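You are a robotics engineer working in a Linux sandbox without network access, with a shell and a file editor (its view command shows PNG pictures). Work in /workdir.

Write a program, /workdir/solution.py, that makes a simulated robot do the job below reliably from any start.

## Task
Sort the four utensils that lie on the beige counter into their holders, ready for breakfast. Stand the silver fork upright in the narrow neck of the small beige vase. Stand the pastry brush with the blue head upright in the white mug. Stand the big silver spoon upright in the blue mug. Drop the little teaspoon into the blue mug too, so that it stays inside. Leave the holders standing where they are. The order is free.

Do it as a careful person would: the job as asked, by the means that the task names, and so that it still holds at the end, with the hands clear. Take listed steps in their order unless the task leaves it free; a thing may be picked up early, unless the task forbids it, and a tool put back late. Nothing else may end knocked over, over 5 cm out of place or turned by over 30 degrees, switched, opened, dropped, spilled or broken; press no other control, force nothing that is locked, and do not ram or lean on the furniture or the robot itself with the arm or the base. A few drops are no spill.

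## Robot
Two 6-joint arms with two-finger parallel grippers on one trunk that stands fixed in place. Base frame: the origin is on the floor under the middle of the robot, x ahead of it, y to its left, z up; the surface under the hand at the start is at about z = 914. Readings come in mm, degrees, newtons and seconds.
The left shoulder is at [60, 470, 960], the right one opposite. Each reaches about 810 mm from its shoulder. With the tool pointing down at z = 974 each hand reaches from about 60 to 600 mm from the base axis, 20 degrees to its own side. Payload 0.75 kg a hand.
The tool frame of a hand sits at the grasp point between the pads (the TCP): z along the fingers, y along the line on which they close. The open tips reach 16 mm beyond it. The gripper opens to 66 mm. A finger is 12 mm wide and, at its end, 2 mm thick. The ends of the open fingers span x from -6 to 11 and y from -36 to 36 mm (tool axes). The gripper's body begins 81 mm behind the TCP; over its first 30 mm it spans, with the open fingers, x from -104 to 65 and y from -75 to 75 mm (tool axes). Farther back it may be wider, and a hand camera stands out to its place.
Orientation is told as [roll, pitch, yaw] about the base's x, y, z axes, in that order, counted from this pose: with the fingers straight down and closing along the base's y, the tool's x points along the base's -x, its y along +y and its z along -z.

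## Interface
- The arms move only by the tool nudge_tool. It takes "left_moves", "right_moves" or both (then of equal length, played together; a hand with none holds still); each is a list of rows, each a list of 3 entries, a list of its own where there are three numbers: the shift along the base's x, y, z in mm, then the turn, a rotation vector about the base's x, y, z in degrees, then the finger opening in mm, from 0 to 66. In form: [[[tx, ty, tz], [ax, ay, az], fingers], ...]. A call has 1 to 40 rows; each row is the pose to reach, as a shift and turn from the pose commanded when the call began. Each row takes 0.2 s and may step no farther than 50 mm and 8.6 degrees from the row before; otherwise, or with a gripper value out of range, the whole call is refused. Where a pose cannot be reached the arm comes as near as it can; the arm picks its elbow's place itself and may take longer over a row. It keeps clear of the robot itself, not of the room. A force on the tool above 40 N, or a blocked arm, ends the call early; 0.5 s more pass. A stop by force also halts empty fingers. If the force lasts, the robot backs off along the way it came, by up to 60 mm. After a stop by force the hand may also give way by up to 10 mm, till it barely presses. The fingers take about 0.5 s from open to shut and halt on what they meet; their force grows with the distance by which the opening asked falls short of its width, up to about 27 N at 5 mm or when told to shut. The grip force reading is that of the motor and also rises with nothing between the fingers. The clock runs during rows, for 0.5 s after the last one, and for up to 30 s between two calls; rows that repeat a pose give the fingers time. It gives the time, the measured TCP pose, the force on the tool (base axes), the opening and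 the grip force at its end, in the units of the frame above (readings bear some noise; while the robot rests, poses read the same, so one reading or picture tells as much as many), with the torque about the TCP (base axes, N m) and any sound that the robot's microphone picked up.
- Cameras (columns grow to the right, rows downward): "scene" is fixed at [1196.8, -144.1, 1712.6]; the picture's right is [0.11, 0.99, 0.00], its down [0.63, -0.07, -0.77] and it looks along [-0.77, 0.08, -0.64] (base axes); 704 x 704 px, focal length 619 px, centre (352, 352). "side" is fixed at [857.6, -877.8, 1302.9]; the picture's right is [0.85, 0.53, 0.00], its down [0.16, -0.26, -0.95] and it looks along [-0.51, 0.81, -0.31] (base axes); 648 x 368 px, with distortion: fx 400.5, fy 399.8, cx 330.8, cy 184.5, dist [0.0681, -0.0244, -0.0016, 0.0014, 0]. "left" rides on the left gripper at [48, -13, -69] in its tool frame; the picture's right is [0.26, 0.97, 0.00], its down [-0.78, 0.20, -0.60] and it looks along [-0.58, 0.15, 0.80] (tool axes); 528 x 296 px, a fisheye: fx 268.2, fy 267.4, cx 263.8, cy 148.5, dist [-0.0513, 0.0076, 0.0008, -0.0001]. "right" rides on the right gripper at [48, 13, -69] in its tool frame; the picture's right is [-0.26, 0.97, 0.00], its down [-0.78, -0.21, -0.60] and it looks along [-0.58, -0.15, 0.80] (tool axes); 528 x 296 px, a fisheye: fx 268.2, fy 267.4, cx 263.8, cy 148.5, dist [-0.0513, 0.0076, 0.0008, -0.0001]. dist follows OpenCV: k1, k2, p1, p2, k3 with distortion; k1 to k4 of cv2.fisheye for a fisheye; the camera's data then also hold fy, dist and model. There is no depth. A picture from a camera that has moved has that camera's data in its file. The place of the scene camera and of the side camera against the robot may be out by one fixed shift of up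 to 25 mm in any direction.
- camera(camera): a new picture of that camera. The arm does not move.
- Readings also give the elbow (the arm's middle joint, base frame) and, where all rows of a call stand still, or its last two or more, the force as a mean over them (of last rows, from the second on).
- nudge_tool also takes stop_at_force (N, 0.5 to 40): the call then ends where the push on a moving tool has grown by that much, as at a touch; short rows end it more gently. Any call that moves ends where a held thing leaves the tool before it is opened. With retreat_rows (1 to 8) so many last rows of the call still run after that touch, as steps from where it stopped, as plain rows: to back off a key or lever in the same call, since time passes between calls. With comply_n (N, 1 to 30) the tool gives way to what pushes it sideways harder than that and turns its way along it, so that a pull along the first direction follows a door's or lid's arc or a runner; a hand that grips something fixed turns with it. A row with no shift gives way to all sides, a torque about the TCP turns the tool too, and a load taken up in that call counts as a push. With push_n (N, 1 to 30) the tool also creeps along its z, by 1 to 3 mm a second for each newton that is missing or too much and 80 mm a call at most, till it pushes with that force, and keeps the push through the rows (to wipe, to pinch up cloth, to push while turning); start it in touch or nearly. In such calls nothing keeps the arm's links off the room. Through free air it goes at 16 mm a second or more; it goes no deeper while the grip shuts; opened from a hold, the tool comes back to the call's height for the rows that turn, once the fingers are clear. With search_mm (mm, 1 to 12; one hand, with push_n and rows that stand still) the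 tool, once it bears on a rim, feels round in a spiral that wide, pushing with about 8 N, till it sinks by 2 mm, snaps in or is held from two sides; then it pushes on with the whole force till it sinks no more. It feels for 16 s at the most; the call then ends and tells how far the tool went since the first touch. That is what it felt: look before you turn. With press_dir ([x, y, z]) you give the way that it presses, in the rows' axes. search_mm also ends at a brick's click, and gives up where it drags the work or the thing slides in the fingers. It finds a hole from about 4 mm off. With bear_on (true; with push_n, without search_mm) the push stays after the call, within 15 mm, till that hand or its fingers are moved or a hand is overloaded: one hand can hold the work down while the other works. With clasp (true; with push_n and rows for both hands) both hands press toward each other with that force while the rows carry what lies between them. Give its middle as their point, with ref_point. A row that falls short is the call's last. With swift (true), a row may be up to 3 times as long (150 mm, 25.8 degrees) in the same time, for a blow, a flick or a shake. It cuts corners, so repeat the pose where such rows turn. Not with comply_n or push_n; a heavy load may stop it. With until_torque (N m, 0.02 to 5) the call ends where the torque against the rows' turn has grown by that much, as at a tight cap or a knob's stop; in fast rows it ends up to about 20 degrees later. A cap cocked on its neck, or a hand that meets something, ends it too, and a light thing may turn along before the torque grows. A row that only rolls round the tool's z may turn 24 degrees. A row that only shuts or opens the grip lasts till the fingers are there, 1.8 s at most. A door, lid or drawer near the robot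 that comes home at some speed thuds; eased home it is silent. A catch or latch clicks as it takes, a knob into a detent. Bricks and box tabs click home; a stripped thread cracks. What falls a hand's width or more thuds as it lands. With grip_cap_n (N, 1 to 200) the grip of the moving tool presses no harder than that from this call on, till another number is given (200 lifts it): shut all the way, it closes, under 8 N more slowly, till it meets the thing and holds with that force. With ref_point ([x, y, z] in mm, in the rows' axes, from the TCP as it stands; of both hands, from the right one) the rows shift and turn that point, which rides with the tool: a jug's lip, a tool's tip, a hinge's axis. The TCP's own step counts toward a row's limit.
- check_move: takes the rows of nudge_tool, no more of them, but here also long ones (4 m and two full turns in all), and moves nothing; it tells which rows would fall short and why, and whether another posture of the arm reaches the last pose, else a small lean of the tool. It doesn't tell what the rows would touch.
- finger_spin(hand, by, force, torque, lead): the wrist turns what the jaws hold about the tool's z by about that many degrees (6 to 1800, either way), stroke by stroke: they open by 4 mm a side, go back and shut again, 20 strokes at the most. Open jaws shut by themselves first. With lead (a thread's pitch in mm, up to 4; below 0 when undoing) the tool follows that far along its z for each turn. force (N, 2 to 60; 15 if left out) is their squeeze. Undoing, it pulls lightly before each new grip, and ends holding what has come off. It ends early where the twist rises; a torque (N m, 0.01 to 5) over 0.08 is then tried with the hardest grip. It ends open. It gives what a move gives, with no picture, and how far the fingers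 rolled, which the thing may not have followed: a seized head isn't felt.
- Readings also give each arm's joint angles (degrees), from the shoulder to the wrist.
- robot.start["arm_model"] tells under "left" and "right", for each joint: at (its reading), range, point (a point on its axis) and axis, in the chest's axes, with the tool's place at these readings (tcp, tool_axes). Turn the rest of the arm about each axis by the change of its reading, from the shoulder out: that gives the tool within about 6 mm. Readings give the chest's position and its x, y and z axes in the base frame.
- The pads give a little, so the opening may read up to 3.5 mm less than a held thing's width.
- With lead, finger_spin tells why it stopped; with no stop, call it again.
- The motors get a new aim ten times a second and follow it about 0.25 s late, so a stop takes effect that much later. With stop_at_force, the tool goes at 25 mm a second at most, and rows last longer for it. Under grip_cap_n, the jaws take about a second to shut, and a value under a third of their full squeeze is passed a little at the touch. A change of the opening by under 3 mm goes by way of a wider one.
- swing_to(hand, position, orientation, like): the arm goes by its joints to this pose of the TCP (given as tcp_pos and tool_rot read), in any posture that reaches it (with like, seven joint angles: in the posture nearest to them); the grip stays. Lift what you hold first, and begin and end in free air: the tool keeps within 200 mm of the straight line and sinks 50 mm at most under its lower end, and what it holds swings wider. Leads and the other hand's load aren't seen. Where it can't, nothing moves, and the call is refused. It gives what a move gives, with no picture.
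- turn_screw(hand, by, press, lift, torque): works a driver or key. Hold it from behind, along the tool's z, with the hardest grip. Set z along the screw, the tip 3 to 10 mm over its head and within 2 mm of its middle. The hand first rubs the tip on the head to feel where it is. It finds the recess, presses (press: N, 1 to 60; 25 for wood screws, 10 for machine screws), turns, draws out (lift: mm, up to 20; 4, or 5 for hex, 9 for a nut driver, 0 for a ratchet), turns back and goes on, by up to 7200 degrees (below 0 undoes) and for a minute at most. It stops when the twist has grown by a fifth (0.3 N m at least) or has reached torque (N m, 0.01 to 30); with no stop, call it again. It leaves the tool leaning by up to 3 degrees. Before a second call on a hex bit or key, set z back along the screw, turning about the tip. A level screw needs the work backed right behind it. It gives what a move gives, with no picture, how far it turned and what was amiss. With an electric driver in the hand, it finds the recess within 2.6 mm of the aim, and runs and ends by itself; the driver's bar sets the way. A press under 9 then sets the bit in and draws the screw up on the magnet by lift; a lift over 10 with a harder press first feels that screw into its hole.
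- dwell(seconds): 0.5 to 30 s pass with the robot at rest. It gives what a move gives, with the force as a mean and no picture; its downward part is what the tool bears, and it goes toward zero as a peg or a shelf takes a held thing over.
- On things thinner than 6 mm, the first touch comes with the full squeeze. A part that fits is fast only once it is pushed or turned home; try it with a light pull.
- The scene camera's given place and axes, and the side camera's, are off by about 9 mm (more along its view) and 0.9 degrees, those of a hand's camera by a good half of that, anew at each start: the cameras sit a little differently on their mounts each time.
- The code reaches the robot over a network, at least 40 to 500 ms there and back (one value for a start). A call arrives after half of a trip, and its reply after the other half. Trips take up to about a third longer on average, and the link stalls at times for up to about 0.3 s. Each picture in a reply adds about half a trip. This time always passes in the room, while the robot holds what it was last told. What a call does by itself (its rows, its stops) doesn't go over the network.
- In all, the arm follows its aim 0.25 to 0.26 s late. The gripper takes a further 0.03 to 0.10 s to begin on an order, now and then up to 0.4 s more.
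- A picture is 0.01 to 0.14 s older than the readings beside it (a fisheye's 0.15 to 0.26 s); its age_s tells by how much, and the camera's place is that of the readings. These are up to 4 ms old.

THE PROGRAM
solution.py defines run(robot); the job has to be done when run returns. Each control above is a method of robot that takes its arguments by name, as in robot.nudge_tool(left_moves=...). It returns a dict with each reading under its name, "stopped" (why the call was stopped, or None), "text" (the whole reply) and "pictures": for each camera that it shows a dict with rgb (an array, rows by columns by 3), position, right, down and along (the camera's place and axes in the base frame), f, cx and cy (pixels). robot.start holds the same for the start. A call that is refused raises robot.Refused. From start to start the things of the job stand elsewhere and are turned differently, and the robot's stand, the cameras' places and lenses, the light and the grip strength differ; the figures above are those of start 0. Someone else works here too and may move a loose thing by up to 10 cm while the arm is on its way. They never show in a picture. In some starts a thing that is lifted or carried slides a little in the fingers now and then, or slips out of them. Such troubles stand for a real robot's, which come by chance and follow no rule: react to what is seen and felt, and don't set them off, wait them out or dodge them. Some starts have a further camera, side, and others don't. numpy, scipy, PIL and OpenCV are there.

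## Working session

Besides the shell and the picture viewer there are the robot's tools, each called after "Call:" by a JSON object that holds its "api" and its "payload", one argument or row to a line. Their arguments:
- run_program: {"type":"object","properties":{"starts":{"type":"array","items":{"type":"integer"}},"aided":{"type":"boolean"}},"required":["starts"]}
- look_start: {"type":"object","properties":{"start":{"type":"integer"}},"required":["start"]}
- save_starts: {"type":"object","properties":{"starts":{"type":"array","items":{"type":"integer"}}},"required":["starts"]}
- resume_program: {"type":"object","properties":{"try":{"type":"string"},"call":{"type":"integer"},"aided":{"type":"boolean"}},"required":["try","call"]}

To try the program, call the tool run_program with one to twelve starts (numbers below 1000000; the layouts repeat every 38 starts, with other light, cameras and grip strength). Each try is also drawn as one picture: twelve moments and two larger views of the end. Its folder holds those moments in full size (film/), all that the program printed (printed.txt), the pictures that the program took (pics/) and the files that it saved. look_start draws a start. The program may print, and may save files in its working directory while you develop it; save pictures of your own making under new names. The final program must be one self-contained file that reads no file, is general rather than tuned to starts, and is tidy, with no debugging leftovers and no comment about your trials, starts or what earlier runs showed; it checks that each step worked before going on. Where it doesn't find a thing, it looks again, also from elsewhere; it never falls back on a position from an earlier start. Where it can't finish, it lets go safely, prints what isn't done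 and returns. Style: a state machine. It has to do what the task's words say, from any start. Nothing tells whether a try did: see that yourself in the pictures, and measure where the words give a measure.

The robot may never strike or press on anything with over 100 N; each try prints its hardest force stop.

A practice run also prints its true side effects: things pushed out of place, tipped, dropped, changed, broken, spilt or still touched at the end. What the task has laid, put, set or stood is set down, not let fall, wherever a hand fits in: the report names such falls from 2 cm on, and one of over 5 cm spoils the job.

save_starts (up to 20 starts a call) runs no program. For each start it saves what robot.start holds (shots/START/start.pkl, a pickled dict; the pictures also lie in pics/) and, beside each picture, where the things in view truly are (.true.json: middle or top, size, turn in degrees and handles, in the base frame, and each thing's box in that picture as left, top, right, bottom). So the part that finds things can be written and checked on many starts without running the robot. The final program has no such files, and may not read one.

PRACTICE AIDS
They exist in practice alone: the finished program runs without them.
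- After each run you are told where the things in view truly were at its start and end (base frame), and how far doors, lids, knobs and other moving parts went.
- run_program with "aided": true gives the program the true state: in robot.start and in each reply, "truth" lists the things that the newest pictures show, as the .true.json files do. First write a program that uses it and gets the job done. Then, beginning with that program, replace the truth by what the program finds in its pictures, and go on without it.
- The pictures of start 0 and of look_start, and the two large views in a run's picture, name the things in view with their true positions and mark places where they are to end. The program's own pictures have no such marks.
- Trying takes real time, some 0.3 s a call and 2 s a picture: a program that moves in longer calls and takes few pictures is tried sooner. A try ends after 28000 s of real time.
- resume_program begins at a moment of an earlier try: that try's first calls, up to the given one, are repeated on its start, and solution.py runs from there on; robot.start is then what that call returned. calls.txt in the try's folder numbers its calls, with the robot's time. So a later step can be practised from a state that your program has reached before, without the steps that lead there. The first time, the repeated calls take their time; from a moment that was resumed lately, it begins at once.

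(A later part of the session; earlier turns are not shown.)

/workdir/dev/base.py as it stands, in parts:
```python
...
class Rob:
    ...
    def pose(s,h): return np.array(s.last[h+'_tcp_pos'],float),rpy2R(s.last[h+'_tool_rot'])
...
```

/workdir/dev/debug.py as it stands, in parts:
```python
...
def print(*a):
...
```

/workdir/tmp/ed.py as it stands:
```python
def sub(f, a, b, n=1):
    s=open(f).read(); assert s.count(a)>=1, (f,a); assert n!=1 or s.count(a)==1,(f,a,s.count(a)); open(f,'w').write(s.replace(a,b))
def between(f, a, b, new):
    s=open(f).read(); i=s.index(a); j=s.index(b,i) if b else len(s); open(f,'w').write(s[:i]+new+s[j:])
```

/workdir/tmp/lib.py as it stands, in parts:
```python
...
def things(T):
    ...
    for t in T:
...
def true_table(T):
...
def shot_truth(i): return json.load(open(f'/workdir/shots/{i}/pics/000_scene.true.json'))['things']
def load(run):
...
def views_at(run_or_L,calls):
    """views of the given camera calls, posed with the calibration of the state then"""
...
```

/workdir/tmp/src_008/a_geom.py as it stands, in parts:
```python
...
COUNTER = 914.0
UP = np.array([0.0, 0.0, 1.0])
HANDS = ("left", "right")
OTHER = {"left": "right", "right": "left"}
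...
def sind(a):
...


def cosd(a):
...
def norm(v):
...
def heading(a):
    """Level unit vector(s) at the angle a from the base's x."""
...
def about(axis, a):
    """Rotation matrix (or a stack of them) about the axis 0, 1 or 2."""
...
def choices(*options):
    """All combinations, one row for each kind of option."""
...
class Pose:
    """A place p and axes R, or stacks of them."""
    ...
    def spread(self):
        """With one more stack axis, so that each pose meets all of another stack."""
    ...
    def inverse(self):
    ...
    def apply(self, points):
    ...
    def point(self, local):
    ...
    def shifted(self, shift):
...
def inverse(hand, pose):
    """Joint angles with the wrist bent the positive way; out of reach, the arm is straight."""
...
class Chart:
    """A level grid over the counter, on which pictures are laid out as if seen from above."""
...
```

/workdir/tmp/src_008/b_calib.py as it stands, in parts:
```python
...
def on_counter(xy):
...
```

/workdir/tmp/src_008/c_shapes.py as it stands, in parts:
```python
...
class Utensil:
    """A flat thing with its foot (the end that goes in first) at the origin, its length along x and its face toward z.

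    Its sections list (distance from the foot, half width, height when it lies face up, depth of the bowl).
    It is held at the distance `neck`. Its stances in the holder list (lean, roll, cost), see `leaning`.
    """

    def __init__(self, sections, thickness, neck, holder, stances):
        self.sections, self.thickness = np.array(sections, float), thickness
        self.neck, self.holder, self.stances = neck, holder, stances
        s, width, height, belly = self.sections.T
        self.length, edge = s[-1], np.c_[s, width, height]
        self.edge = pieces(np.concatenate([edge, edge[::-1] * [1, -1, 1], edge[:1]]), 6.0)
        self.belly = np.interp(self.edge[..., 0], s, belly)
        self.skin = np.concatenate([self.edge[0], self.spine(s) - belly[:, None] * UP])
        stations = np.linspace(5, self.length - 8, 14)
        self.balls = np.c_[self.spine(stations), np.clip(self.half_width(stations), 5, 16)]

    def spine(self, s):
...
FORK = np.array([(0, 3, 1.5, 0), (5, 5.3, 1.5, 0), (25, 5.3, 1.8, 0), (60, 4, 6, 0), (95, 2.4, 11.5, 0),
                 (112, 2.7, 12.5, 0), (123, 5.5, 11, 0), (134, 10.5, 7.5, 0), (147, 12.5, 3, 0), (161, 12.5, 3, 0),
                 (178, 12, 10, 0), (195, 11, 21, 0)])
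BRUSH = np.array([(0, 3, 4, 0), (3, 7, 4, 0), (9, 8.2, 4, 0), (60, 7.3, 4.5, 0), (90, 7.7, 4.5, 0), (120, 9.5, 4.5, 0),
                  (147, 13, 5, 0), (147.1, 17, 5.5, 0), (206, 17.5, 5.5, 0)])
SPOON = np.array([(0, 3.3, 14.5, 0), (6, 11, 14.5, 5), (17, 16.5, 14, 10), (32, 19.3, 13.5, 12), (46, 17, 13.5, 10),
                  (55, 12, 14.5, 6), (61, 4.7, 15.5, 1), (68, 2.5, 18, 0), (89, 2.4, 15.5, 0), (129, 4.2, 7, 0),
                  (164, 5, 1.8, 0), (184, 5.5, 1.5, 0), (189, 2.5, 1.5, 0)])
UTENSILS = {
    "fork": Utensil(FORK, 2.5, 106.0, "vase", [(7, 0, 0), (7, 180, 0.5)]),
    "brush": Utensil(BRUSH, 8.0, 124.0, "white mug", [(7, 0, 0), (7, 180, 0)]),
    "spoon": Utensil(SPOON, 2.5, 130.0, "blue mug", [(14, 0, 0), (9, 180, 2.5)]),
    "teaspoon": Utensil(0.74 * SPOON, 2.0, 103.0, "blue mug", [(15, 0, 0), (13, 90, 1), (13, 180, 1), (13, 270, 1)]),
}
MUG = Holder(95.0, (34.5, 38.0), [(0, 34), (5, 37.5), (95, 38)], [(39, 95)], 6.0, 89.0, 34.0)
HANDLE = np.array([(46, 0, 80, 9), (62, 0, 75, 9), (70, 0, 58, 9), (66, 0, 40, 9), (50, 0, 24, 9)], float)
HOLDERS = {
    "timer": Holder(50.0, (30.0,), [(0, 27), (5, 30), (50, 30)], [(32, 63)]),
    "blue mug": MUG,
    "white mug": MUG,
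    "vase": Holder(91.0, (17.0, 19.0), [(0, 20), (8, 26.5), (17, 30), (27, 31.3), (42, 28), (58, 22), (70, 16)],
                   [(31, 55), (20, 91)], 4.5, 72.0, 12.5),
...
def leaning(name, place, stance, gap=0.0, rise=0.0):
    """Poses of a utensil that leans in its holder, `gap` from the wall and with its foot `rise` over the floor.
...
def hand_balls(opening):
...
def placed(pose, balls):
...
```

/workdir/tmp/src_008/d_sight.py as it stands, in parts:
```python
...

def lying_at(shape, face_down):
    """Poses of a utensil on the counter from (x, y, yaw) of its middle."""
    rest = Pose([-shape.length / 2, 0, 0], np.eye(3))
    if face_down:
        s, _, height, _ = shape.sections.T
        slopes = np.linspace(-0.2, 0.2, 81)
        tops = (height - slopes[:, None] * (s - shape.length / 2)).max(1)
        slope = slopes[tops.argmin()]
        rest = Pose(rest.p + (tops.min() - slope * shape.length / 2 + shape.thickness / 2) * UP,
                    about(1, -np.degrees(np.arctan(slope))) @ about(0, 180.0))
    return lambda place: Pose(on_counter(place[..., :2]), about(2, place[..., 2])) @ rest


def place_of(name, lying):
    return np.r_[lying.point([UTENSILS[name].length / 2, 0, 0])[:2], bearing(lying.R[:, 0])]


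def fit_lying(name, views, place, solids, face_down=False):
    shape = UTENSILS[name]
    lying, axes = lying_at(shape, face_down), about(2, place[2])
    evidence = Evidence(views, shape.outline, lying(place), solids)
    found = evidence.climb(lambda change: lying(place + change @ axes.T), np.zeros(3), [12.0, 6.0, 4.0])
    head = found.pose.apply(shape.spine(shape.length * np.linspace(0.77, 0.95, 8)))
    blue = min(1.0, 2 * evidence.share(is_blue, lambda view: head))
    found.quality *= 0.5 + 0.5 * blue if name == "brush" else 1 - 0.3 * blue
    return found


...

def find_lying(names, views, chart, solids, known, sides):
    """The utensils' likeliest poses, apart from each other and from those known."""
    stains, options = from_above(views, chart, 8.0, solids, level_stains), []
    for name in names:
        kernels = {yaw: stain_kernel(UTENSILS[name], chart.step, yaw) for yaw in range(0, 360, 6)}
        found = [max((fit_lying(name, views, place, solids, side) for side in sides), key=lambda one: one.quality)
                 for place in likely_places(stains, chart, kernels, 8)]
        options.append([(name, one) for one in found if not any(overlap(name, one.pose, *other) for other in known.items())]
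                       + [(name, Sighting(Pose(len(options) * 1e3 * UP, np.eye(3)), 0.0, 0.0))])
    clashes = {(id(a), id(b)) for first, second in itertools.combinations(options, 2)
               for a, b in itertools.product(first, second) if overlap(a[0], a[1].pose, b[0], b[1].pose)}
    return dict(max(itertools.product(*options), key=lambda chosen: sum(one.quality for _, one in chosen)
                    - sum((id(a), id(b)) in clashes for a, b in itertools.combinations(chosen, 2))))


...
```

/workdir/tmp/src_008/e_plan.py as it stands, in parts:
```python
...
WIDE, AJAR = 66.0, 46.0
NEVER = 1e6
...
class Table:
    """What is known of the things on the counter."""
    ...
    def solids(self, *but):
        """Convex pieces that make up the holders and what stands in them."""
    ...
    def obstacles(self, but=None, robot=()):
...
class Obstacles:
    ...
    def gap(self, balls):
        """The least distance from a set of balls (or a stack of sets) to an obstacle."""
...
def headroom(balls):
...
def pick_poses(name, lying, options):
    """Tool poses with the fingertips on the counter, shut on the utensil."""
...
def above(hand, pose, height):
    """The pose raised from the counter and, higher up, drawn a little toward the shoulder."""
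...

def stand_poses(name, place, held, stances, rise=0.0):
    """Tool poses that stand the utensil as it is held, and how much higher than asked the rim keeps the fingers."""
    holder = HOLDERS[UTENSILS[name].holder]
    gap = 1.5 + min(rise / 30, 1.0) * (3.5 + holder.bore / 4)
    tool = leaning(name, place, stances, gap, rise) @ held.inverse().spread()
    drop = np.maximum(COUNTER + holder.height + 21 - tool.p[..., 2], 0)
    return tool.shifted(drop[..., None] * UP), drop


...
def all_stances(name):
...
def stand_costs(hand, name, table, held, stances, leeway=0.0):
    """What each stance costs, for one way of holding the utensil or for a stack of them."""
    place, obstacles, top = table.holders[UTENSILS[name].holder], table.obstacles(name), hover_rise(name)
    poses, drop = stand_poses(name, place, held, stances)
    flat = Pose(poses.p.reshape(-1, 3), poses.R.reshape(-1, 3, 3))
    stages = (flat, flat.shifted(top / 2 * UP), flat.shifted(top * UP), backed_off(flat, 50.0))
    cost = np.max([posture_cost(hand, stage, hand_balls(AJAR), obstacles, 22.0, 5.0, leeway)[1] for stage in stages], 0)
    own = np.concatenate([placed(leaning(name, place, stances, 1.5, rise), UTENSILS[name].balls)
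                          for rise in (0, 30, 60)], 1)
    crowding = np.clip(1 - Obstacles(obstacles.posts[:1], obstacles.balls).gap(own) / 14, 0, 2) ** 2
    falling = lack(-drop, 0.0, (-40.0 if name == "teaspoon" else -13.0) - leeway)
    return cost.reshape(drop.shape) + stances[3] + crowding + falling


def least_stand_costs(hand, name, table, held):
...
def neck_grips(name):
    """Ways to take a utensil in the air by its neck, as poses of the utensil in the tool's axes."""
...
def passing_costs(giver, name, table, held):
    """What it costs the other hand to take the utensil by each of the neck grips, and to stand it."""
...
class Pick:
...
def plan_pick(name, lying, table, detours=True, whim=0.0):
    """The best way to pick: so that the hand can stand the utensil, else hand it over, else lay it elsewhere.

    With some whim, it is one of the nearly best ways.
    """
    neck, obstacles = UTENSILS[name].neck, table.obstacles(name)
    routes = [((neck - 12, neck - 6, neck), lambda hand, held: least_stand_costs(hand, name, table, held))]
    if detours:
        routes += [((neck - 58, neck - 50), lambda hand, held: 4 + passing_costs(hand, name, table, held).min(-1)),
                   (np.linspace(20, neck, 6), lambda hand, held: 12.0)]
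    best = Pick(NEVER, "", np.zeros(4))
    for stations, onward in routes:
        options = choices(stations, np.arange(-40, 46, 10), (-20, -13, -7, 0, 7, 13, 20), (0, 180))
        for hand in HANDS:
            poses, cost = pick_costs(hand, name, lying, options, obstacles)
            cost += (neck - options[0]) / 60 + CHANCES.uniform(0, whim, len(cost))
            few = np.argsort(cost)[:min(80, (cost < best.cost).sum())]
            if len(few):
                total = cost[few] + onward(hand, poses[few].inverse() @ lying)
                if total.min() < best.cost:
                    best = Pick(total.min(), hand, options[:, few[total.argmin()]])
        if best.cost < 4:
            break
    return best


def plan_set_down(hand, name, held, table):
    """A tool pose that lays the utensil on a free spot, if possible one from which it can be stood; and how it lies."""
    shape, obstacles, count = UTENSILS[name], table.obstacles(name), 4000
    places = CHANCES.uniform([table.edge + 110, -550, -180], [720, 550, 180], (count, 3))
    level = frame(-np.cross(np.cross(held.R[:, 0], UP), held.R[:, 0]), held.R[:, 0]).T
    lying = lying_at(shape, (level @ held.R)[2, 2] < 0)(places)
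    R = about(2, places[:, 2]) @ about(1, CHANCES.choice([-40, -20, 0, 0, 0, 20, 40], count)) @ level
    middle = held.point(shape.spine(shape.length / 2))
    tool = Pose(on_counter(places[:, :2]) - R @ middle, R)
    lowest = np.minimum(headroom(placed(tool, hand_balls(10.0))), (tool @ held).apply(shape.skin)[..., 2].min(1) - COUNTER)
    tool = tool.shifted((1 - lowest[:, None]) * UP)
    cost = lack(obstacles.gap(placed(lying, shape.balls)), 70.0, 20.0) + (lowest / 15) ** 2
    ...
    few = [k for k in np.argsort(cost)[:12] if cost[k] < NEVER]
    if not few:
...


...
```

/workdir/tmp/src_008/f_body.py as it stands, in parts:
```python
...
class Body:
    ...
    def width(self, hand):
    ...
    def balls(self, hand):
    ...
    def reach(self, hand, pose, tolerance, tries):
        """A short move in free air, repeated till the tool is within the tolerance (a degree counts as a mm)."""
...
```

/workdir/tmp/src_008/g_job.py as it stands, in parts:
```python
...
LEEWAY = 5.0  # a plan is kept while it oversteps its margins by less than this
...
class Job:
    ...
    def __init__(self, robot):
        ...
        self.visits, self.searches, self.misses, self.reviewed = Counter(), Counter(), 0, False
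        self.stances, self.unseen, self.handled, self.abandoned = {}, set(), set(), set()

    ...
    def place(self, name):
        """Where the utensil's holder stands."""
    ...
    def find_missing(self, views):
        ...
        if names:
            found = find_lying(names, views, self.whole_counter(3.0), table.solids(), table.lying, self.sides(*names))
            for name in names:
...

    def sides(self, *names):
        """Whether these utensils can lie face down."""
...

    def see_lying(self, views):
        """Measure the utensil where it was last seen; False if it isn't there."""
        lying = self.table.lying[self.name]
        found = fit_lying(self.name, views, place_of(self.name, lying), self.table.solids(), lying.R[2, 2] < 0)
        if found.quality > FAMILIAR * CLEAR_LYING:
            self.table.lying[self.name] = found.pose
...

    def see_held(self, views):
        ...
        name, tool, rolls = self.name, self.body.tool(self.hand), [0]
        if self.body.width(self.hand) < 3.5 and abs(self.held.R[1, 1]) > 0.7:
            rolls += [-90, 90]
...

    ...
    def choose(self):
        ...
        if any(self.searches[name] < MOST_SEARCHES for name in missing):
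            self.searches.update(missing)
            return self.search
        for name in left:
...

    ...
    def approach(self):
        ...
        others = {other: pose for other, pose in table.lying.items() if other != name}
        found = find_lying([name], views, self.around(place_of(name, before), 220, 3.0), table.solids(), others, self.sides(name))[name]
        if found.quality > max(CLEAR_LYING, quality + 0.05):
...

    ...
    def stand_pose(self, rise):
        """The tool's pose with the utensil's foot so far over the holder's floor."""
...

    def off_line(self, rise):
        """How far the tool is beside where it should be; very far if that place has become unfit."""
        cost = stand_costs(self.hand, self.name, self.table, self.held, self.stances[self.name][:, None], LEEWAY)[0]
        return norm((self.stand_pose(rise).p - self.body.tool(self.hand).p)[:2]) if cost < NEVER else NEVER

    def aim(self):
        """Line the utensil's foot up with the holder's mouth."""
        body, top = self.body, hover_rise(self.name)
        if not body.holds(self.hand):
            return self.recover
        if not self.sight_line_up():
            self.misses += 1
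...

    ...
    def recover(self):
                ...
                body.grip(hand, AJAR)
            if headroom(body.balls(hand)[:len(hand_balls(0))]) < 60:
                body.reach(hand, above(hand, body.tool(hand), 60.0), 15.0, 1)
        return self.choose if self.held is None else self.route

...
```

```bash
cd /workdir && PYTHONPATH=tmp python - <<'E'
from ed import *
c='src/c_shapes.py'
sub(c, '''    It is held at the distance `neck`. Its stances in the holder list (lean, roll, cost), see `leaning`.
    """

    def __init__(self, sections, thickness, neck, holder, stances):
        self.sections, self.thickness = np.array(sections, float), thickness
''', '''    It is held at the distance `neck`, and can rest on the counter rolled about its length by one of `rests`.
    Its stances in the holder list (lean, roll, cost), see `leaning`.
    """

    def __init__(self, sections, thickness, neck, rests, holder, stances):
        self.sections, self.thickness, self.rests = np.array(sections, float), thickness, np.array(rests, float)
''')
between(c, 'UTENSILS = {', 'MUG = ', '''UTENSILS = {
    "fork": Utensil(FORK, 2.5, 106.0, (0, 180, 100, -100), "vase", [(7, 0, 0), (7, 180, 0.5), (7, 90, 2), (7, 270, 2)]),
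    "brush": Utensil(BRUSH, 8.0, 124.0, (0, 90), "white mug", [(7, 0, 0), (7, 180, 0), (7, 90, 0.5), (7, 270, 0.5)]),
    "spoon": Utensil(SPOON, 2.5, 130.0, (0, 180), "blue mug", [(14, 0, 0), (9, 180, 10)]),
    "teaspoon": Utensil(0.74 * SPOON, 2.0, 103.0, (0, 180), "blue mug", [(15, 0, 0), (13, 90, 1), (13, 180, 1), (13, 270, 1)]),
}
''')
d='src/d_sight.py'
between(d, 'def lying_at(', 'def place_of(', '''def lying_at(shape, roll):
    """Poses of a utensil that rests on the counter with this roll, from (x, y, yaw) of its middle."""
    rest = Pose([-shape.length / 2, 0, 0], about(0, roll))
    if roll:
        tilted = Pose(np.zeros(3), about(1, np.linspace(-12, 12, 97))) @ rest
        depths = shape.thickness / 2 * abs(cosd(roll)) - tilted.apply(shape.skin)[..., 2].min(1)
        rest = tilted[depths.argmin()].shifted(depths.min() * UP)
    return lambda place: Pose(on_counter(place[..., :2]), about(2, place[..., 2])) @ rest


def nearest_rest(shape, axes):
    return shape.rests[np.argmax(axes[2, 1] * sind(shape.rests) + axes[2, 2] * cosd(shape.rests))]


''')
sub(d, '''def fit_lying(name, views, place, solids, face_down=False):
    shape = UTENSILS[name]
    lying, axes = lying_at(shape, face_down), about(2, place[2])''', '''def fit_lying(name, views, place, solids, roll):
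    shape = UTENSILS[name]
    lying, axes = lying_at(shape, roll), about(2, place[2])''')
sub(d, '''def find_lying(names, views, chart, solids, known, sides):
    """The utensils' likeliest poses, apart from each other and from those known."""''', '''def find_lying(names, views, chart, solids, known, tumbled):
    """The utensils' likeliest poses, apart from each other and from those known; the tumbled needn't be face up."""''')
sub(d, '''        found = [max((fit_lying(name, views, place, solids, side) for side in sides), key=lambda one: one.quality)''', '''        rolls = UTENSILS[name].rests if name in tumbled else [0.0]
        found = [max((fit_lying(name, views, place, solids, roll) for roll in rolls), key=lambda one: one.quality)''')
e='src/e_plan.py'
sub(e, 'lying_at(shape, (level @ held.R)[2, 2] < 0)(places)', 'lying_at(shape, nearest_rest(shape, level @ held.R))(places)')
between(e, 'def stand_poses(', '    drop = ', '''def descending(name, place, stances, rise):
    """Poses of the utensil on its way into the holder, where it comes nearer to the wall as it goes down."""
    bore = HOLDERS[UTENSILS[name].holder].bore
    return leaning(name, place, stances, 1.5 + min(rise / (2.4 * bore), 1.0) * (3.5 + bore / 4), rise)


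def stand_poses(name, place, held, stances, rise=0.0):
    """Tool poses that stand the utensil as it is held, and how much higher than asked the rim keeps the fingers."""
    holder, tool = HOLDERS[UTENSILS[name].holder], descending(name, place, stances, rise) @ held.inverse().spread()
''')
sub(e, '''    own = np.concatenate([placed(leaning(name, place, stances, 1.5, rise), UTENSILS[name].balls)
                          for rise in (0, 30, 60)], 1)
''', '''    own = np.concatenate([placed(descending(name, place, stances, rise), UTENSILS[name].balls) for rise in (0, 30, 60)], 1)
''')
g='src/g_job.py'
sub(g, 'table.lying, self.sides(*names))', 'table.lying, self.tumbled)')
sub(g, 'others, self.sides(name))', 'others, self.tumbled)')
between(g, '    def sides(self', '    def see_lying(', '')
sub(g, '''        lying = self.table.lying[self.name]
        found = fit_lying(self.name, views, place_of(self.name, lying), self.table.solids(), lying.R[2, 2] < 0)
''', '''        name, lying = self.name, self.table.lying[self.name]
        found = fit_lying(name, views, place_of(name, lying), self.table.solids(), nearest_rest(UTENSILS[name], lying.R))
''')
sub(g, '"""Measure the utensil where it was last seen; False if it isn\'t there."""', '"""Measure the utensil where it was last seen; tells how clearly it is there."""')
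sub(g, 'self.handled', 'self.tumbled', 0)
sub(g, '''        if self.body.width(self.hand) < 3.5 and abs(self.held.R[1, 1]) > 0.7:''', '''        if (self.body.width(self.hand) < 1.4 * UTENSILS[name].thickness) == (abs(self.held.R[1, 1]) > 0.7):''')
sub(g, '''            self.searches.update(missing)
''', '''            self.tumbled.update(name for name in missing if self.searches[name])
            self.searches.update(missing)
''')
between(g, '    def off_line(', '    def aim(', '''    def off_line(self, rise):
        """How far the tool is beside where it should be, with the stance eased if need be; very far if none is fit."""
        changes = choices((0, -6, 6), (0, -2, 3), (0, -12, 12), (0,))
        stances = self.stances[self.name][:, None] + changes
        cost = stand_costs(self.hand, self.name, self.table, self.held, stances, LEEWAY) + 2 * (changes != 0).sum(0)
        if cost.min() >= NEVER:
            return NEVER
        self.stances[self.name] = stances[:, cost.argmin()]
        return norm((self.stand_pose(rise).p - self.body.tool(self.hand).p)[:2])

''')
sub(g, '''            if headroom(body.balls(hand)[:len(hand_balls(0))]) < 60:
                body.reach(hand, above(hand, body.tool(hand), 60.0), 15.0, 1)
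''', '''            tool = body.tool(hand)
            if headroom(placed(tool, hand_balls(AJAR))) < 60:
                body.reach(hand, above(hand, tool, 60.0), 15.0, 1)
        if self.held is not None:
            tool, holder = body.tool(self.hand), HOLDERS[UTENSILS[self.name].holder]
            foot = tool.point(self.held.p) - self.place(self.name)
            if norm(foot[:2]) < holder.radius and foot[2] < holder.height + 15:
                body.reach(self.hand, tool.shifted((holder.height + 20 - foot[2]) * UP), 10.0, 2)
''')
E
grep -n "sides\|face_down\|lying_at\|fit_lying" src/*.py tmp/lib.py tmp/fake.py; ./build.sh; sed -n 1,80p tmp/lib.py
```

```text
src/c_shapes.py:35:        sides = pieces(self.body[np.r_[hull, hull[0]]], 7.0)
src/c_shapes.py:36:        return np.concatenate([self.rim, sides[:, sides[..., 2].max(0) < self.profile[-1, 0] - 1]], 1)
src/d_sight.py:254:def lying_at(shape, roll):
src/d_sight.py:272:def fit_lying(name, views, place, solids, roll):
src/d_sight.py:274:    lying, axes = lying_at(shape, roll), about(2, place[2])
src/d_sight.py:295:        found = [max((fit_lying(name, views, place, solids, roll) for roll in rolls), key=lambda one: one.quality)
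src/e_plan.py:222:    lying = lying_at(shape, nearest_rest(shape, level @ held.R))(places)
src/g_job.py:123:        found = fit_lying(name, views, place_of(name, lying), self.table.solids(), nearest_rest(UTENSILS[name], lying.R))
tmp/lib.py:52:        else: t.lying[n]=lying_at(UTENSILS[n],False)(np.r_[o['c'][:2],o['yaw']+180*('spoon' in n)])
tmp/fake.py:27:    G['fit_lying']=lambda n,*a:Sighting(Pose(F.T.lying[n].p,F.T.lying[n].R),.7,2)
1928 solution.py
import glob, pickle, sys, json, time, os
sys.path.insert(0,'/workdir/tmp')
for _f in sorted(glob.glob('/workdir/src/[a-z]_*.py')): exec(compile(open(_f).read(),_f,'exec'))
from mont import mont
np.set_printoptions(suppress=True,linewidth=200,precision=2)
def things(T):
    o={}; mugs=sorted([t for t in T if t['name']=='mug'],key=lambda t:t['centre'][1])
    for t in T:
        if 'size' not in t: continue
        d=heading(t['yaw']); c=np.array(t['centre']); n=t['name']
        if n=='mug': n='white mug' if t is mugs[0] else 'blue mug'; c=c-18.3*d
        o[{'small vase':'vase','pastry brush':'brush'}.get(n,n)]=dict(c=c,d=d,yaw=t['yaw'],size=t['size'],raw=t)
    return o
def make_views(L,cal):
    views=[]; last=L[0][2]
    for n,k,r in L:
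        if 'right_tcp_pos' in r: last=r
        for name,p in r.get('pictures',{}).items():
            if name=='side': continue
            v=View(name,p); v.q={h:inverse(h,read_pose(last,h)) for h in HANDS}; v.truth=r.get('truth'); v.grip={h:last[h+'_grip_width'] for h in HANDS}
            if name in HANDS: v.joints=v.q[name]=inverse(name,v.stated@cal.mount[name].inverse())
            views.append(v)
    return views
def settle(cal,views):
    for v in views:
        v.pose=cal.camera_pose(v); v.cache={}
        v.robot=np.concatenate([robot_balls(h,v.q[h]+cal.offsets(h),hand_balls(v.grip[h])) for h in HANDS if h!=v.name])
def cached(run):
    if isinstance(run,int):
        start=pickle.load(open(f'/workdir/shots/{run}/start.pkl','rb')); L=[('start',{},start)]
        start['truth']=json.load(open(f'/workdir/shots/{run}/pics/000_scene.true.json'))['things']
    else: L=pickle.load(open(f'/workdir/runs/{run}/log.pkl','rb')); start=L[0][2]
    cal=Calibration(start); views=make_views(L,cal); f=f'/workdir/tmp/cal_{run}.pkl'
    cal.scene=[v for v in views if v.name=='scene'][0]
    if not os.path.exists(f):
        cal.set_reference(cal.scene)
        for v in views:
            if v.name in HANDS: cal.learn(v)
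        pickle.dump((cal.errors,None),open(f,'wb'))
    cal.errors=pickle.load(open(f,'rb'))[0]; settle(cal,views)
    return cal,views,start
def bgr(v): return np.ascontiguousarray(v.rgb[...,::-1])
def draw(im,v,pts,col=(0,255,0),S=1):
    for u in v.project(pts.reshape(-1,3)): 
        if abs(u).max()<3000: cv2.circle(im,(int((u[0]+.5)*S),int((u[1]+.5)*S)),1,col,-1)
def true_table(T):
    O=things(T); t=Table()
    for n,o in O.items():
        if n in HOLDERS:
            t.holders[n]=on_counter(o['c'][:2])
            if 'mug' in n: t.handles[n]=o['yaw']
        else: t.lying[n]=lying_at(UTENSILS[n],False)(np.r_[o['c'][:2],o['yaw']+180*('spoon' in n)])
    return t
def shot_truth(i): return json.load(open(f'/workdir/shots/{i}/pics/000_scene.true.json'))['things']
def load(run):
    L=pickle.load(open(f'/workdir/runs/{run}/log.pkl','rb'))
    n=0; out=[]
    for name,k,r in L:
        if name not in ('start','state','held','standing','played','note'): n+=1
        out.append((n,name,k,r))
    return out
def rgb_of(p):
    return cv2.imdecode(p['rgb'],1) if p['rgb'].ndim<3 else p['rgb']
def views_at(run_or_L,calls):
    """views of the given camera calls, posed with the calibration of the state then"""
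    L=load(run_or_L) if isinstance(run_or_L,str) else run_or_L
    cal=Calibration(L[0][3]); last=L[0][3]; out=[]
    nxt={}
    for n,name,k,r in L:
        if name=='state' and n<=max(calls): cal.errors=k['errors']; st=k
    for n,name,k,r in L:
        if 'right_tcp_pos' in r: last=r
        if name=='camera' and n in calls:
            c=k['camera']; p=dict(r['pictures'][c]); p['rgb']=rgb_of(p)
            v=View(c,p); v.q={h:inverse(h,read_pose(last,h)) for h in HANDS}; v.truth=r.get('truth'); v.grip={h:last[h+'_grip_width'] for h in HANDS}; v.n=n
            if c in HANDS: v.joints=v.q[c]=inverse(c,v.stated@cal.mount[c].inverse())
            out.append(v)
    settle(cal,out)
    return cal,out,st
```

```bash
cd /workdir && cat > tmp/t26.py <<'E'
import sys; sys.path.insert(0,'/workdir/tmp')
from lib import *
for n,s in UTENSILS.items():
    for r in s.rests:
        P=lying_at(s,r)(np.zeros(3)); z=P.apply(s.skin)[:,2]-COUNTER
        print(n,r,'z',z.min().round(1),z.max().round(1),'pitch',np.degrees(np.arcsin(P.R[2,0])).round(1),'near',nearest_rest(s,P.R),'neck',P.point(s.spine(s.neck))-COUNTER*UP)
ims=[]
for run,a,b,name in [('008_start82',170,181,'brush'),('008_start82',182,192,'brush'),('008_start79',94,107,'brush'),('008_start79',120,121,'brush'),('008_start79',123,124,'brush'),('008_start82',107,120,'brush'),('008_start82',38,51,'fork'),('008_start79',201,202,'spoon')]:
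    cal,V,st=views_at(run,range(a,b+1)); T=Table(st['edge'],st['holders'],st['handles'],{n:Pose(*p) for n,p in st['lying'].items() if n!=name},{n:Pose(*p) for n,p in st['standing'].items()})
    t=time.time(); f=find_lying([name],V,Chart(3.0,(T.edge+15,-750),(930,750)),T.solids(),T.lying,{name})[name]
    tr=things(V[-1].truth).get(name)
    print(run,b,'q %.2f'%f.quality,place_of(name,f.pose),nearest_rest(UTENSILS[name],f.pose.R),tr and (tr['c'],tr['yaw'],tr['raw']['tilt']),[round(fit_lying(name,V,place_of(name,f.pose),T.solids(),r).quality,2) for r in UTENSILS[name].rests],'%.1fs'%(time.time()-t))
    if b in(181,107): print(plan_pick(name,f.pose,T))
E
python tmp/t26.py
```

```text
fork 0.0 z 1.5 21.0 pitch 0.0 near 0.0 neck [ 8.5   0.   12.15]
fork 180.0 z 1.2 16.0 pitch 5.5 near 180.0 neck [ 9.63 -0.    1.66]
fork 100.0 z 0.2 25.5 pitch 3.0 near 100.0 neck [  8.6  -11.96   8.85]
fork -100.0 z 0.2 25.5 pitch 3.0 near -100.0 neck [ 8.6  11.96  8.85]
brush 0.0 z 4.0 5.5 pitch 0.0 near 0.0 neck [21.    0.    4.57]
brush 90.0 z 0.0 37.7 pitch 3.5 near 90.0 neck [20.96 -4.57 15.47]
spoon 0.0 z 1.5 18.0 pitch 0.0 near 0.0 neck [35.5   0.    6.85]
spoon 180.0 z 1.2 22.8 pitch -7.8 near 180.0 neck [34.25 -0.    4.29]
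teaspoon 0.0 z 1.1 13.3 pitch 0.0 near 0.0 neck [33.07  0.    4.06]
teaspoon 180.0 z 1.0 17.0 pitch -7.8 near 180.0 neck [32.22 -0.    3.33]
008_start82 181 q 0.69 [466.09  44.86  73.3 ] 90.0 (array([474.,  46., 929.]), 74.0, 90) [np.float64(0.32), np.float64(0.68)] 3.1s
Pick(cost=np.float64(19.30508473826993), hand='right', option=array([ 20., -40.,  13.,   0.]))
008_start82 192 q 0.72 [466.19  44.19  73.3 ] 90.0 (array([474.,  46., 929.]), 74.0, 90) [np.float64(0.41), np.float64(0.72)] 2.8s
008_start79 107 q 0.73 [ 504.71 -186.04 -165.8 ] 90.0 (array([ 499., -185.,  929.]), -167.0, 90) [np.float64(0.4), np.float64(0.73)] 3.1s
Pick(cost=np.float64(0.0016000000000000003), hand='right', option=array([124.,  10.,   0., 180.]))
008_start79 121 q 0.54 [ 505.6  -185.61 -166.3 ] 90.0 (array([ 499., -185.,  929.]), -167.0, 90) [np.float64(0.43), np.float64(0.54)] 1.9s
008_start79 124 q 0.55 [ 505.19 -185.58 -166.4 ] 90.0 (array([ 499., -185.,  929.]), -167.0, 90) [np.float64(0.36), np.float64(0.55)] 2.0s
008_start82 120 q 0.81 [ 452.83 -104.27   64.8 ] 0.0 (array([ 457., -102.,  919.]), 65.0, 179) [np.float64(0.81), np.float64(0.31)] 2.7s
008_start82 51 q 0.76 [ 364.2 -303.6   88.8] 0.0 (array([ 367., -303.,  925.]), 89.0, 0) [np.float64(0.75), np.float64(0.54), np.float64(0.34), np.float64(0.46)] 5.2s
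008_start79 202 q 0.45 [ 350.34 -106.07 -131.8 ] 180.0 (array([421., 456., 923.]), 87.0, 14) [np.float64(0.42), np.float64(0.45)] 2.2s
```

```bash
cd /workdir && cat > tmp/t27.py <<'E'
# plan costs for orders
import sys; sys.path.insert(0,'/workdir/tmp')
from lib import *
order=sys.argv[1].split(',')
tot=0
for i in range(20):
    T=true_table(shot_truth(i)); T.edge=280; out=[]
    for name in order:
        p=plan_pick(name,T.lying[name],T); ly=T.lying.pop(name)
        held=pick_poses(name,ly,p.option[:,None])[0].inverse()@ly; hand=p.hand; how=''
        S=all_stances(name); c=stand_costs(hand,name,T,held,S)
        if c.min()>=NEVER:
            on=passing_costs(hand,name,T,held)
            if p.cost<12: held=neck_grips(name)[on.argmin()]; hand=OTHER[hand]; how='H'; c=stand_costs(hand,name,T,held,S)
            else: how='S'; c=S[3]+abs(S[0]-90)
        s=S[:,c.argmin()]; T.standing[name]=leaning(name,T.holders[UTENSILS[name].holder],s if name!='fork' else s+[0,17,0,0])
        out.append('%s %.1f%s r%d'%(name[:2],p.cost,how,s[2])); tot+=min(p.cost,20)
    print(i,' | '.join(out))
print(order,tot)
E
(python tmp/t27.py fork,brush,spoon,teaspoon > tmp/oa.txt & python tmp/t27.py spoon,teaspoon,fork,brush > tmp/ob.txt; wait); paste tmp/oa.txt tmp/ob.txt | expand -t 75
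```

```text
0 fo 0.4 r0 | br 2.6 r0 | sp 5.1H r0 | te 2.0 r0                           0 sp 4.9H r0 | te 2.4 r0 | fo 0.4 r0 | br 2.6 r0
1 fo 5.6H r0 | br 0.4 r180 | sp 0.9 r0 | te 1.8 r0                         1 sp 0.9 r0 | te 1.8 r0 | fo 5.6H r0 | br 0.4 r180
2 fo 5.6H r0 | br 0.1 r180 | sp 8.9H r0 | te 1.7 r0                        2 sp 8.9H r0 | te 1.7 r0 | fo 5.6H r0 | br 0.1 r180
3 fo 0.4 r0 | br 0.0 r180 | sp 2.3 r0 | te 2.7 r270                        3 sp 2.3 r0 | te 2.7 r270 | fo 0.4 r0 | br 0.0 r180
4 fo 6.1H r180 | br 1.4 r0 | sp 0.0 r0 | te 2.1 r0                         4 sp 0.0 r0 | te 2.1 r0 | fo 6.1H r180 | br 1.4 r0
5 fo 0.4 r0 | br 0.0 r0 | sp 0.4 r0 | te 2.0 r0                            5 sp 0.4 r0 | te 2.0 r0 | fo 0.4 r0 | br 0.0 r0
6 fo 0.4 r0 | br 0.0 r0 | sp 0.7 r0 | te 2.2 r0                            6 sp 0.7 r0 | te 2.2 r0 | fo 0.4 r0 | br 0.0 r0
7 fo 6.2H r0 | br 0.7 r0 | sp 0.0 r0 | te 2.6 r270                         7 sp 0.0 r0 | te 2.6 r270 | fo 6.2H r0 | br 2.3 r0
8 fo 0.4 r0 | br 0.5 r0 | sp 0.0 r0 | te 2.2 r0                            8 sp 0.0 r0 | te 2.2 r0 | fo 0.4 r0 | br 0.5 r0
9 fo 5.7H r0 | br 0.0 r0 | sp 0.2 r0 | te 2.0 r0                           9 sp 0.2 r0 | te 2.0 r0 | fo 6.1H r180 | br 0.0 r0
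10 fo 0.4 r0 | br 0.1 r180 | sp 0.0 r0 | te 3.1 r270                       10 sp 0.0 r0 | te 3.1 r270 | fo 0.4 r0 | br 0.1 r180
11 fo 5.9H r0 | br 2.2 r0 | sp 3.1 r0 | te 2.6 r270                        11 sp 3.1 r0 | te 2.6 r270 | fo 6.1H r180 | br 2.2 r0
12 fo 0.4 r0 | br 0.0 r0 | sp 0.0 r0 | te 1.9 r0                           12 sp 0.0 r0 | te 1.9 r0 | fo 0.4 r0 | br 0.0 r0
13 fo 0.5 r0 | br 0.1 r180 | sp 5.3H r0 | te 1.6 r0                        13 sp 5.3H r0 | te 1.6 r0 | fo 0.5 r0 | br 0.1 r180
14 fo 0.4 r0 | br 3.9 r180 | sp 0.2 r0 | te 2.4 r0                         14 sp 0.2 r0 | te 2.4 r0 | fo 0.4 r0 | br 3.9 r180
15 fo 0.6 r0 | br 0.0 r0 | sp 1.6 r0 | te 2.1 r0                           15 sp 1.6 r0 | te 2.1 r0 | fo 0.6 r0 | br 0.0 r0
16 fo 0.6 r0 | br 0.0 r0 | sp 1.7 r0 | te 3.3 r270                         16 sp 1.7 r0 | te 3.3 r270 | fo 0.6 r0 | br 0.0 r0
17 fo 0.5 r0 | br 0.1 r180 | sp 0.0 r0 | te 2.0 r0                         17 sp 0.0 r0 | te 2.0 r0 | fo 0.5 r0 | br 0.1 r180
18 fo 0.4 r0 | br 0.1 r180 | sp 1.0 r0 | te 2.2 r0                         18 sp 1.0 r0 | te 2.2 r0 | fo 0.4 r0 | br 0.1 r180
19 fo 0.4 r0 | br 0.1 r180 | sp 0.0 r0 | te 2.7 r270                       19 sp 0.0 r0 | te 2.6 r270 | fo 0.4 r0 | br 0.1 r180
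['fork', 'brush', 'spoon', 'teaspoon'] 130.47890930167964                  ['spoon', 'teaspoon', 'fork', 'brush'] 132.75349472080615
```

```bash
cd /workdir && cat > tmp/t28.py <<'E'
import sys; sys.path.insert(0,'/workdir/tmp')
from lib import *
for d in sorted(glob.glob('runs/00[78]*')):
    run=d[5:]; L=load(run); last={}; state=None
    for n,name,k,r in L:
        if name=='state': state=(k['state'],k['name'])
        for t in r.get('truth') or []:
            if 'size' not in t or t['name']=='mug': continue
            c=np.array(t['centre']); p=last.get(t['name'])
            if p is not None and abs(c[2]-p[0][2])<1 and c[2]<965 and norm(c-p[0])>15 and state[0] in('approach','grasp','carry','watch','aim','lower'): print(run,n,state,t['name'],p[0][:2],c[:2],'d %.0f'%norm(c-p[0]),'turn',t['yaw']-p[1])
            last[t['name']]=(c,t['yaw'])
E
python tmp/t28.py
```

```text
007_start0 63 ('grasp', 'brush') pastry brush [ 571. -205.] [ 501. -198.] d 70 turn 1.0
007_start16 168 ('grasp', 'teaspoon') teaspoon [504. 235.] [560. 224.] d 57 turn -4.0
008_start77 79 ('grasp', 'brush') pastry brush [574. -80.] [ 538. -165.] d 92 turn 8.0
008_start78 26 ('grasp', 'fork') fork [ 429. -290.] [ 429. -363.] d 73 turn 0.0
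008_start87 148 ('grasp', 'spoon') spoon [500. 264.] [570. 242.] d 73 turn 1.0
008_start89 155 ('grasp', 'teaspoon') teaspoon [349. 418.] [389. 445.] d 48 turn 2.0
008_start93 68 ('grasp', 'brush') pastry brush [407. -77.] [ 415. -171.] d 94 turn 1.0
```

```bash
cd /workdir && cat > tmp/t29.py <<'E'
import sys; sys.path.insert(0,'/workdir/tmp')
from lib import *
mode=sys.argv[1]; rng=np.random.default_rng(int(sys.argv[2])); res=[]
EDGE=[273,258,363,234,282,291,264,252,309,231,273,291,312,267,288,249,312,258,342,249]
for it in range(int(sys.argv[3])):
    i=rng.integers(20); T=true_table(shot_truth(i)); T.edge=EDGE[i]; names=list(UTENSILS); k=rng.integers(4); name=names[k]; sh=UTENSILS[name]
    for n in names[:k]:
        del T.lying[n]; T.standing[n]=leaning(n,T.holders[UTENSILS[n].holder],np.array([{'fork':250,'brush':270,'spoon':90}[n],{'fork':24,'brush':7,'spoon':14}[n],0.]))
    p0=place_of(name,T.lying[name]); O=T.obstacles(name)
    while True:
        if mode=='move': p=p0+np.r_[rng.uniform(45,100)*heading(rng.uniform(0,360))[:2],rng.normal(0,5)]; roll=0
        else:
            h=T.holders[sh.holder][:2]; p=np.r_[p0[:2]+rng.uniform(0,1)*(h-p0[:2])+rng.normal(0,50,2),rng.uniform(-180,180)]; roll=rng.choice(sh.rests)
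        ly=lying_at(sh,roll)(p); B=placed(ly,sh.balls)
        if O.gap(B)>(8 if mode=='move' else -2) and B[:,0].min()>T.edge+(10 if mode=='move' else -30): break
    T.lying[name]=ly; t=time.time(); r=plan_pick(name,ly,T); res.append(r.cost)
    if r.cost>12: print(i,name,p.round(),roll,'gap %.0f'%O.gap(B),'cost %.1f'%min(r.cost,999),r.hand,r.option,'%.0fs'%(time.time()-t),flush=True)
res=np.array(res); print(mode,len(res),'direct',(res<4).mean(),'hand',((res>=4)&(res<12)).mean(),'setdown',((res>=12)&(res<NEVER)).mean(),'never',(res>=NEVER).mean())
E
(timeout 560 python tmp/t29.py move 1 200 > tmp/oa.txt & timeout 560 python tmp/t29.py drop 2 160 > tmp/ob.txt; wait); cat tmp/oa.txt tmp/ob.txt
```

```text
move 200 direct 0.845 hand 0.155 setdown 0.0 never 0.0
11 fork [ 585. -189. -142.] 100.0 gap 41 cost 12.0 right [106.  20.   0. 180.] 1s
11 fork [623.  74. -87.] 0.0 gap 29 cost 16.3 left [ 20. -40.   7.   0.] 0s
9 fork [666. -90. 156.] 0.0 gap 15 cost 999.0  [0. 0. 0. 0.] 0s
7 fork [647. -51. -68.] -100.0 gap 69 cost 17.7 left [ 20. -40.  20.   0.] 0s
3 fork [513.   4. -32.] -100.0 gap 22 cost 999.0  [0. 0. 0. 0.] 0s
9 fork [730. 104. -78.] 0.0 gap 13 cost 999.0  [0. 0. 0. 0.] 0s
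11 spoon [535. 147. 124.] 0.0 gap 6 cost 14.7 left [86. 10.  7.  0.] 0s
9 fork [660. -93. 162.] 100.0 gap 10 cost 999.0  [0. 0. 0. 0.] 0s
6 fork [534. -96. 170.] -100.0 gap 19 cost 14.8 right [ 48.  10. -20. 180.] 0s
11 fork [680.  34.  32.] 180.0 gap 53 cost 17.1 right [ 20. -40.  13.   0.] 0s
3 spoon [426.  81.  -1.] 180.0 gap 0 cost 14.0 left [ 20. -30.   0. 180.] 0s
11 teaspoon [461. 278. -50.] 180.0 gap 24 cost 12.4 left [ 86.4 -30.    0.  180. ] 2s
4 spoon [569.  88. 128.] 180.0 gap 13 cost 999.0  [0. 0. 0. 0.] 0s
11 spoon [450. 245. -17.] 0.0 gap 15 cost 13.5 left [ 42. -20.   0.   0.] 0s
10 fork [698. -65.  33.] 100.0 gap 22 cost 999.0  [0. 0. 0. 0.] 0s
6 spoon [474.  32. 161.] 180.0 gap 14 cost 999.0  [0. 0. 0. 0.] 0s
3 fork [567. -13.   1.] 180.0 gap 10 cost 999.0  [0. 0. 0. 0.] 0s
3 fork [644.  65. -33.] 180.0 gap 4 cost 999.0  [0. 0. 0. 0.] 0s
15 teaspoon [ 352.  172. -135.] 0.0 gap 3 cost 14.4 left [ 20. -40.   0.   0.] 0s
2 brush [542. -41. -32.] 90.0 gap 25 cost 999.0  [0. 0. 0. 0.] 0s
6 fork [537.  -7. -10.] 180.0 gap 9 cost 999.0  [0. 0. 0. 0.] 0s
14 spoon [454. 207.   3.] 0.0 gap 0 cost 13.8 left [ 20.   0.   0. 180.] 0s
0 teaspoon [477.  80. 177.] 0.0 gap 16 cost 19.7 left [ 20.  10.  13. 180.] 0s
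10 fork [690. -84. -39.] 180.0 gap 26 cost 999.0  [0. 0. 0. 0.] 0s
drop 160 direct 0.61875 hand 0.23125 setdown 0.075 never 0.075
```

```bash
cd /workdir && PYTHONPATH=tmp python - <<'E'
from ed import *
e='src/e_plan.py'
between(e, "    neck, obstacles = UTENSILS[name].neck", "        for hand in HANDS:\n            poses, cost = pick_costs", '''    neck, length, obstacles = UTENSILS[name].neck, UTENSILS[name].length, table.obstacles(name)
    routes = [(neck - np.array([12, 6, 0]), 40, lambda hand, held: least_stand_costs(hand, name, table, held)),
              (neck - np.array([58, 50]), 40, lambda hand, held: 4 + passing_costs(hand, name, table, held).min(-1)),
              (np.linspace(15, length - 15, 10), 60, lambda hand, held: 12.0)]
    best = Pick(NEVER, "", np.zeros(4))
    for stations, steepest, onward in routes if detours else routes[:1]:
        options = choices(stations, np.arange(-steepest, steepest + 1, 10), (-20, -13, -7, 0, 7, 13, 20), (0, 180))
''')
sub(e, "cost += (neck - options[0]) / 60 +", "cost += abs(neck - options[0]) / 60 +")
E
(timeout 560 python tmp/t29.py drop 3 200 > tmp/oa.txt & timeout 560 python tmp/t29.py drop 2 160 > tmp/ob.txt; wait); cat tmp/oa.txt tmp/ob.txt
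```

```text
17 brush [480.  -4.  74.] 90.0 gap 7 cost 13.1 left [151.89  40.     0.   180.  ] 0s
14 brush [420. -39.  17.] 0.0 gap 7 cost 13.6 right [ 34.56 -30.     0.     0.  ] 0s
10 fork [ 654. -104. -153.] 100.0 gap 25 cost 14.5 right [180.  30.  -7. 180.] 0s
7 fork [649. -11. 171.] 100.0 gap 66 cost 14.6 left [180.  40.   0.   0.] 0s
0 spoon [ 572.   67. -129.] 180.0 gap 62 cost 999.0  [0. 0. 0. 0.] 0s
6 teaspoon [413.  57. 106.] 0.0 gap -1 cost 999.0  [0. 0. 0. 0.] 0s
15 fork [580. -11.  28.] 180.0 gap 9 cost 999.0  [0. 0. 0. 0.] 0s
12 brush [387. -92. -21.] 0.0 gap 10 cost 13.4 right [191.   0.   0. 180.] 0s
15 fork [633. -18.  96.] -100.0 gap 26 cost 18.6 left [180.  40. -13. 180.] 0s
9 teaspoon [602. 148. -61.] 180.0 gap 10 cost 18.0 left [ 15. -40.  -7.   0.] 0s
0 brush [ 647. -104. -132.] 90.0 gap 8 cost 999.0  [0. 0. 0. 0.] 0s
15 fork [676.  52.  27.] 0.0 gap 7 cost 999.0  [0. 0. 0. 0.] 0s
3 brush [368. -18. 113.] 90.0 gap -1 cost 13.8 right [ 15. -20.   0.   0.] 0s
0 brush [631. -48. 174.] 90.0 gap 31 cost 999.0  [0. 0. 0. 0.] 0s
14 fork [622.  10. -60.] -100.0 gap 8 cost 13.7 left [ 15. -30.   0.   0.] 0s
16 brush [ 520.  -65. -152.] 0.0 gap 5 cost 999.0  [0. 0. 0. 0.] 0s
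4 teaspoon [450.  84.  82.] 0.0 gap -1 cost 12.8 left [124.86  30.     0.     0.  ] 0s
7 fork [ 573.  -71. -160.] -100.0 gap 7 cost 12.1 right [106.67  30.     0.   180.  ] 0s
19 fork [ 641. -151.  149.] 100.0 gap 24 cost 15.1 right [161.67  40.    -7.   180.  ] 0s
16 brush [ 497. -187.  161.] 90.0 gap 2 cost 16.0 right [191.  30.   0. 180.] 0s
7 fork [676.  53. -43.] 180.0 gap 13 cost 16.1 left [ 15. -40.   0.   0.] 0s
0 teaspoon [451.  73. -37.] 0.0 gap 11 cost 14.4 left [ 15. -30.   0. 180.] 0s
13 spoon [499. 111. -42.] 0.0 gap 4 cost 14.0 left [ 15. -20.   0.   0.] 0s
17 fork [648. -12. -34.] 100.0 gap -2 cost 15.9 left [ 15. -30.  -7.   0.] 0s
3 fork [ 630.   38. -115.] 180.0 gap 18 cost 13.8 right [180.  40.   0. 180.] 0s
5 fork [ 657.  -25. -129.] 0.0 gap 24 cost 13.1 right [143.33  40.     0.   180.  ] 0s
18 brush [ 695.  -68. -101.] 90.0 gap 57 cost 20.7 right [191.  50.  13. 180.] 0s
2 fork [661.  66. -84.] 100.0 gap 1 cost 999.0  [0. 0. 0. 0.] 0s
4 fork [642. -70. -35.] 100.0 gap -0 cost 999.0  [0. 0. 0. 0.] 0s
9 fork [721.  29. 174.] 100.0 gap 25 cost 999.0  [0. 0. 0. 0.] 0s
2 fork [ 550.   -4. -115.] -100.0 gap 13 cost 16.6 right [ 51.67  50.    -7.   180.  ] 0s
drop 200 direct 0.63 hand 0.215 setdown 0.105 never 0.05
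11 fork [ 585. -189. -142.] 100.0 gap 41 cost 12.0 right [106.67  20.     0.   180.  ] 1s
11 fork [623.  74. -87.] 0.0 gap 29 cost 16.0 left [ 15. -40.   7.   0.] 0s
9 fork [666. -90. 156.] 0.0 gap 15 cost 23.9 right [180.  30. -20. 180.] 0s
7 fork [647. -51. -68.] -100.0 gap 69 cost 17.5 left [ 15. -40.  13.   0.] 0s
3 fork [513.   4. -32.] -100.0 gap 22 cost 999.0  [0. 0. 0. 0.] 0s
9 fork [730. 104. -78.] 0.0 gap 13 cost 999.0  [0. 0. 0. 0.] 0s
11 spoon [535. 147. 124.] 0.0 gap 6 cost 16.6 left [68. 20. 20.  0.] 0s
9 fork [660. -93. 162.] 100.0 gap 10 cost 18.7 right [125.  40. -20. 180.] 0s
6 fork [534. -96. 170.] -100.0 gap 19 cost 13.3 right [180.   0.   0.   0.] 0s
11 fork [680.  34.  32.] 180.0 gap 53 cost 15.6 right [ 15. -40.   7.   0.] 0s
3 spoon [426.  81.  -1.] 180.0 gap 0 cost 13.9 left [ 15. -20.   0.   0.] 0s
11 teaspoon [461. 278. -50.] 180.0 gap 24 cost 12.4 left [ 88.24 -30.     0.   180.  ] 1s
4 spoon [569.  88. 128.] 180.0 gap 13 cost 13.5 left [174.  40.   0. 180.] 0s
11 spoon [450. 245. -17.] 0.0 gap 15 cost 13.5 left [ 50.33 -30.     0.     0.  ] 0s
10 fork [698. -65.  33.] 100.0 gap 22 cost 999.0  [0. 0. 0. 0.] 0s
6 spoon [474.  32. 161.] 180.0 gap 14 cost 999.0  [0. 0. 0. 0.] 0s
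3 fork [567. -13.   1.] 180.0 gap 10 cost 25.7 right [180. -50.  20.   0.] 0s
3 fork [644.  65. -33.] 180.0 gap 4 cost 16.4 left [ 15. -40.   0.   0.] 0s
15 teaspoon [ 352.  172. -135.] 0.0 gap 3 cost 13.9 left [ 15. -30.   0. 180.] 0s
2 brush [542. -41. -32.] 90.0 gap 25 cost 28.5 right [171.44 -30.    20.     0.  ] 0s
6 fork [537.  -7. -10.] 180.0 gap 9 cost 999.0  [0. 0. 0. 0.] 0s
14 spoon [454. 207.   3.] 0.0 gap 0 cost 13.7 left [ 32.67 -20.     0.     0.  ] 0s
0 teaspoon [477.  80. 177.] 0.0 gap 16 cost 18.4 left [ 15.  10.  13. 180.] 0s
10 fork [690. -84. -39.] 180.0 gap 26 cost 999.0  [0. 0. 0. 0.] 0s
drop 160 direct 0.61875 hand 0.23125 setdown 0.1125 never 0.0375
```

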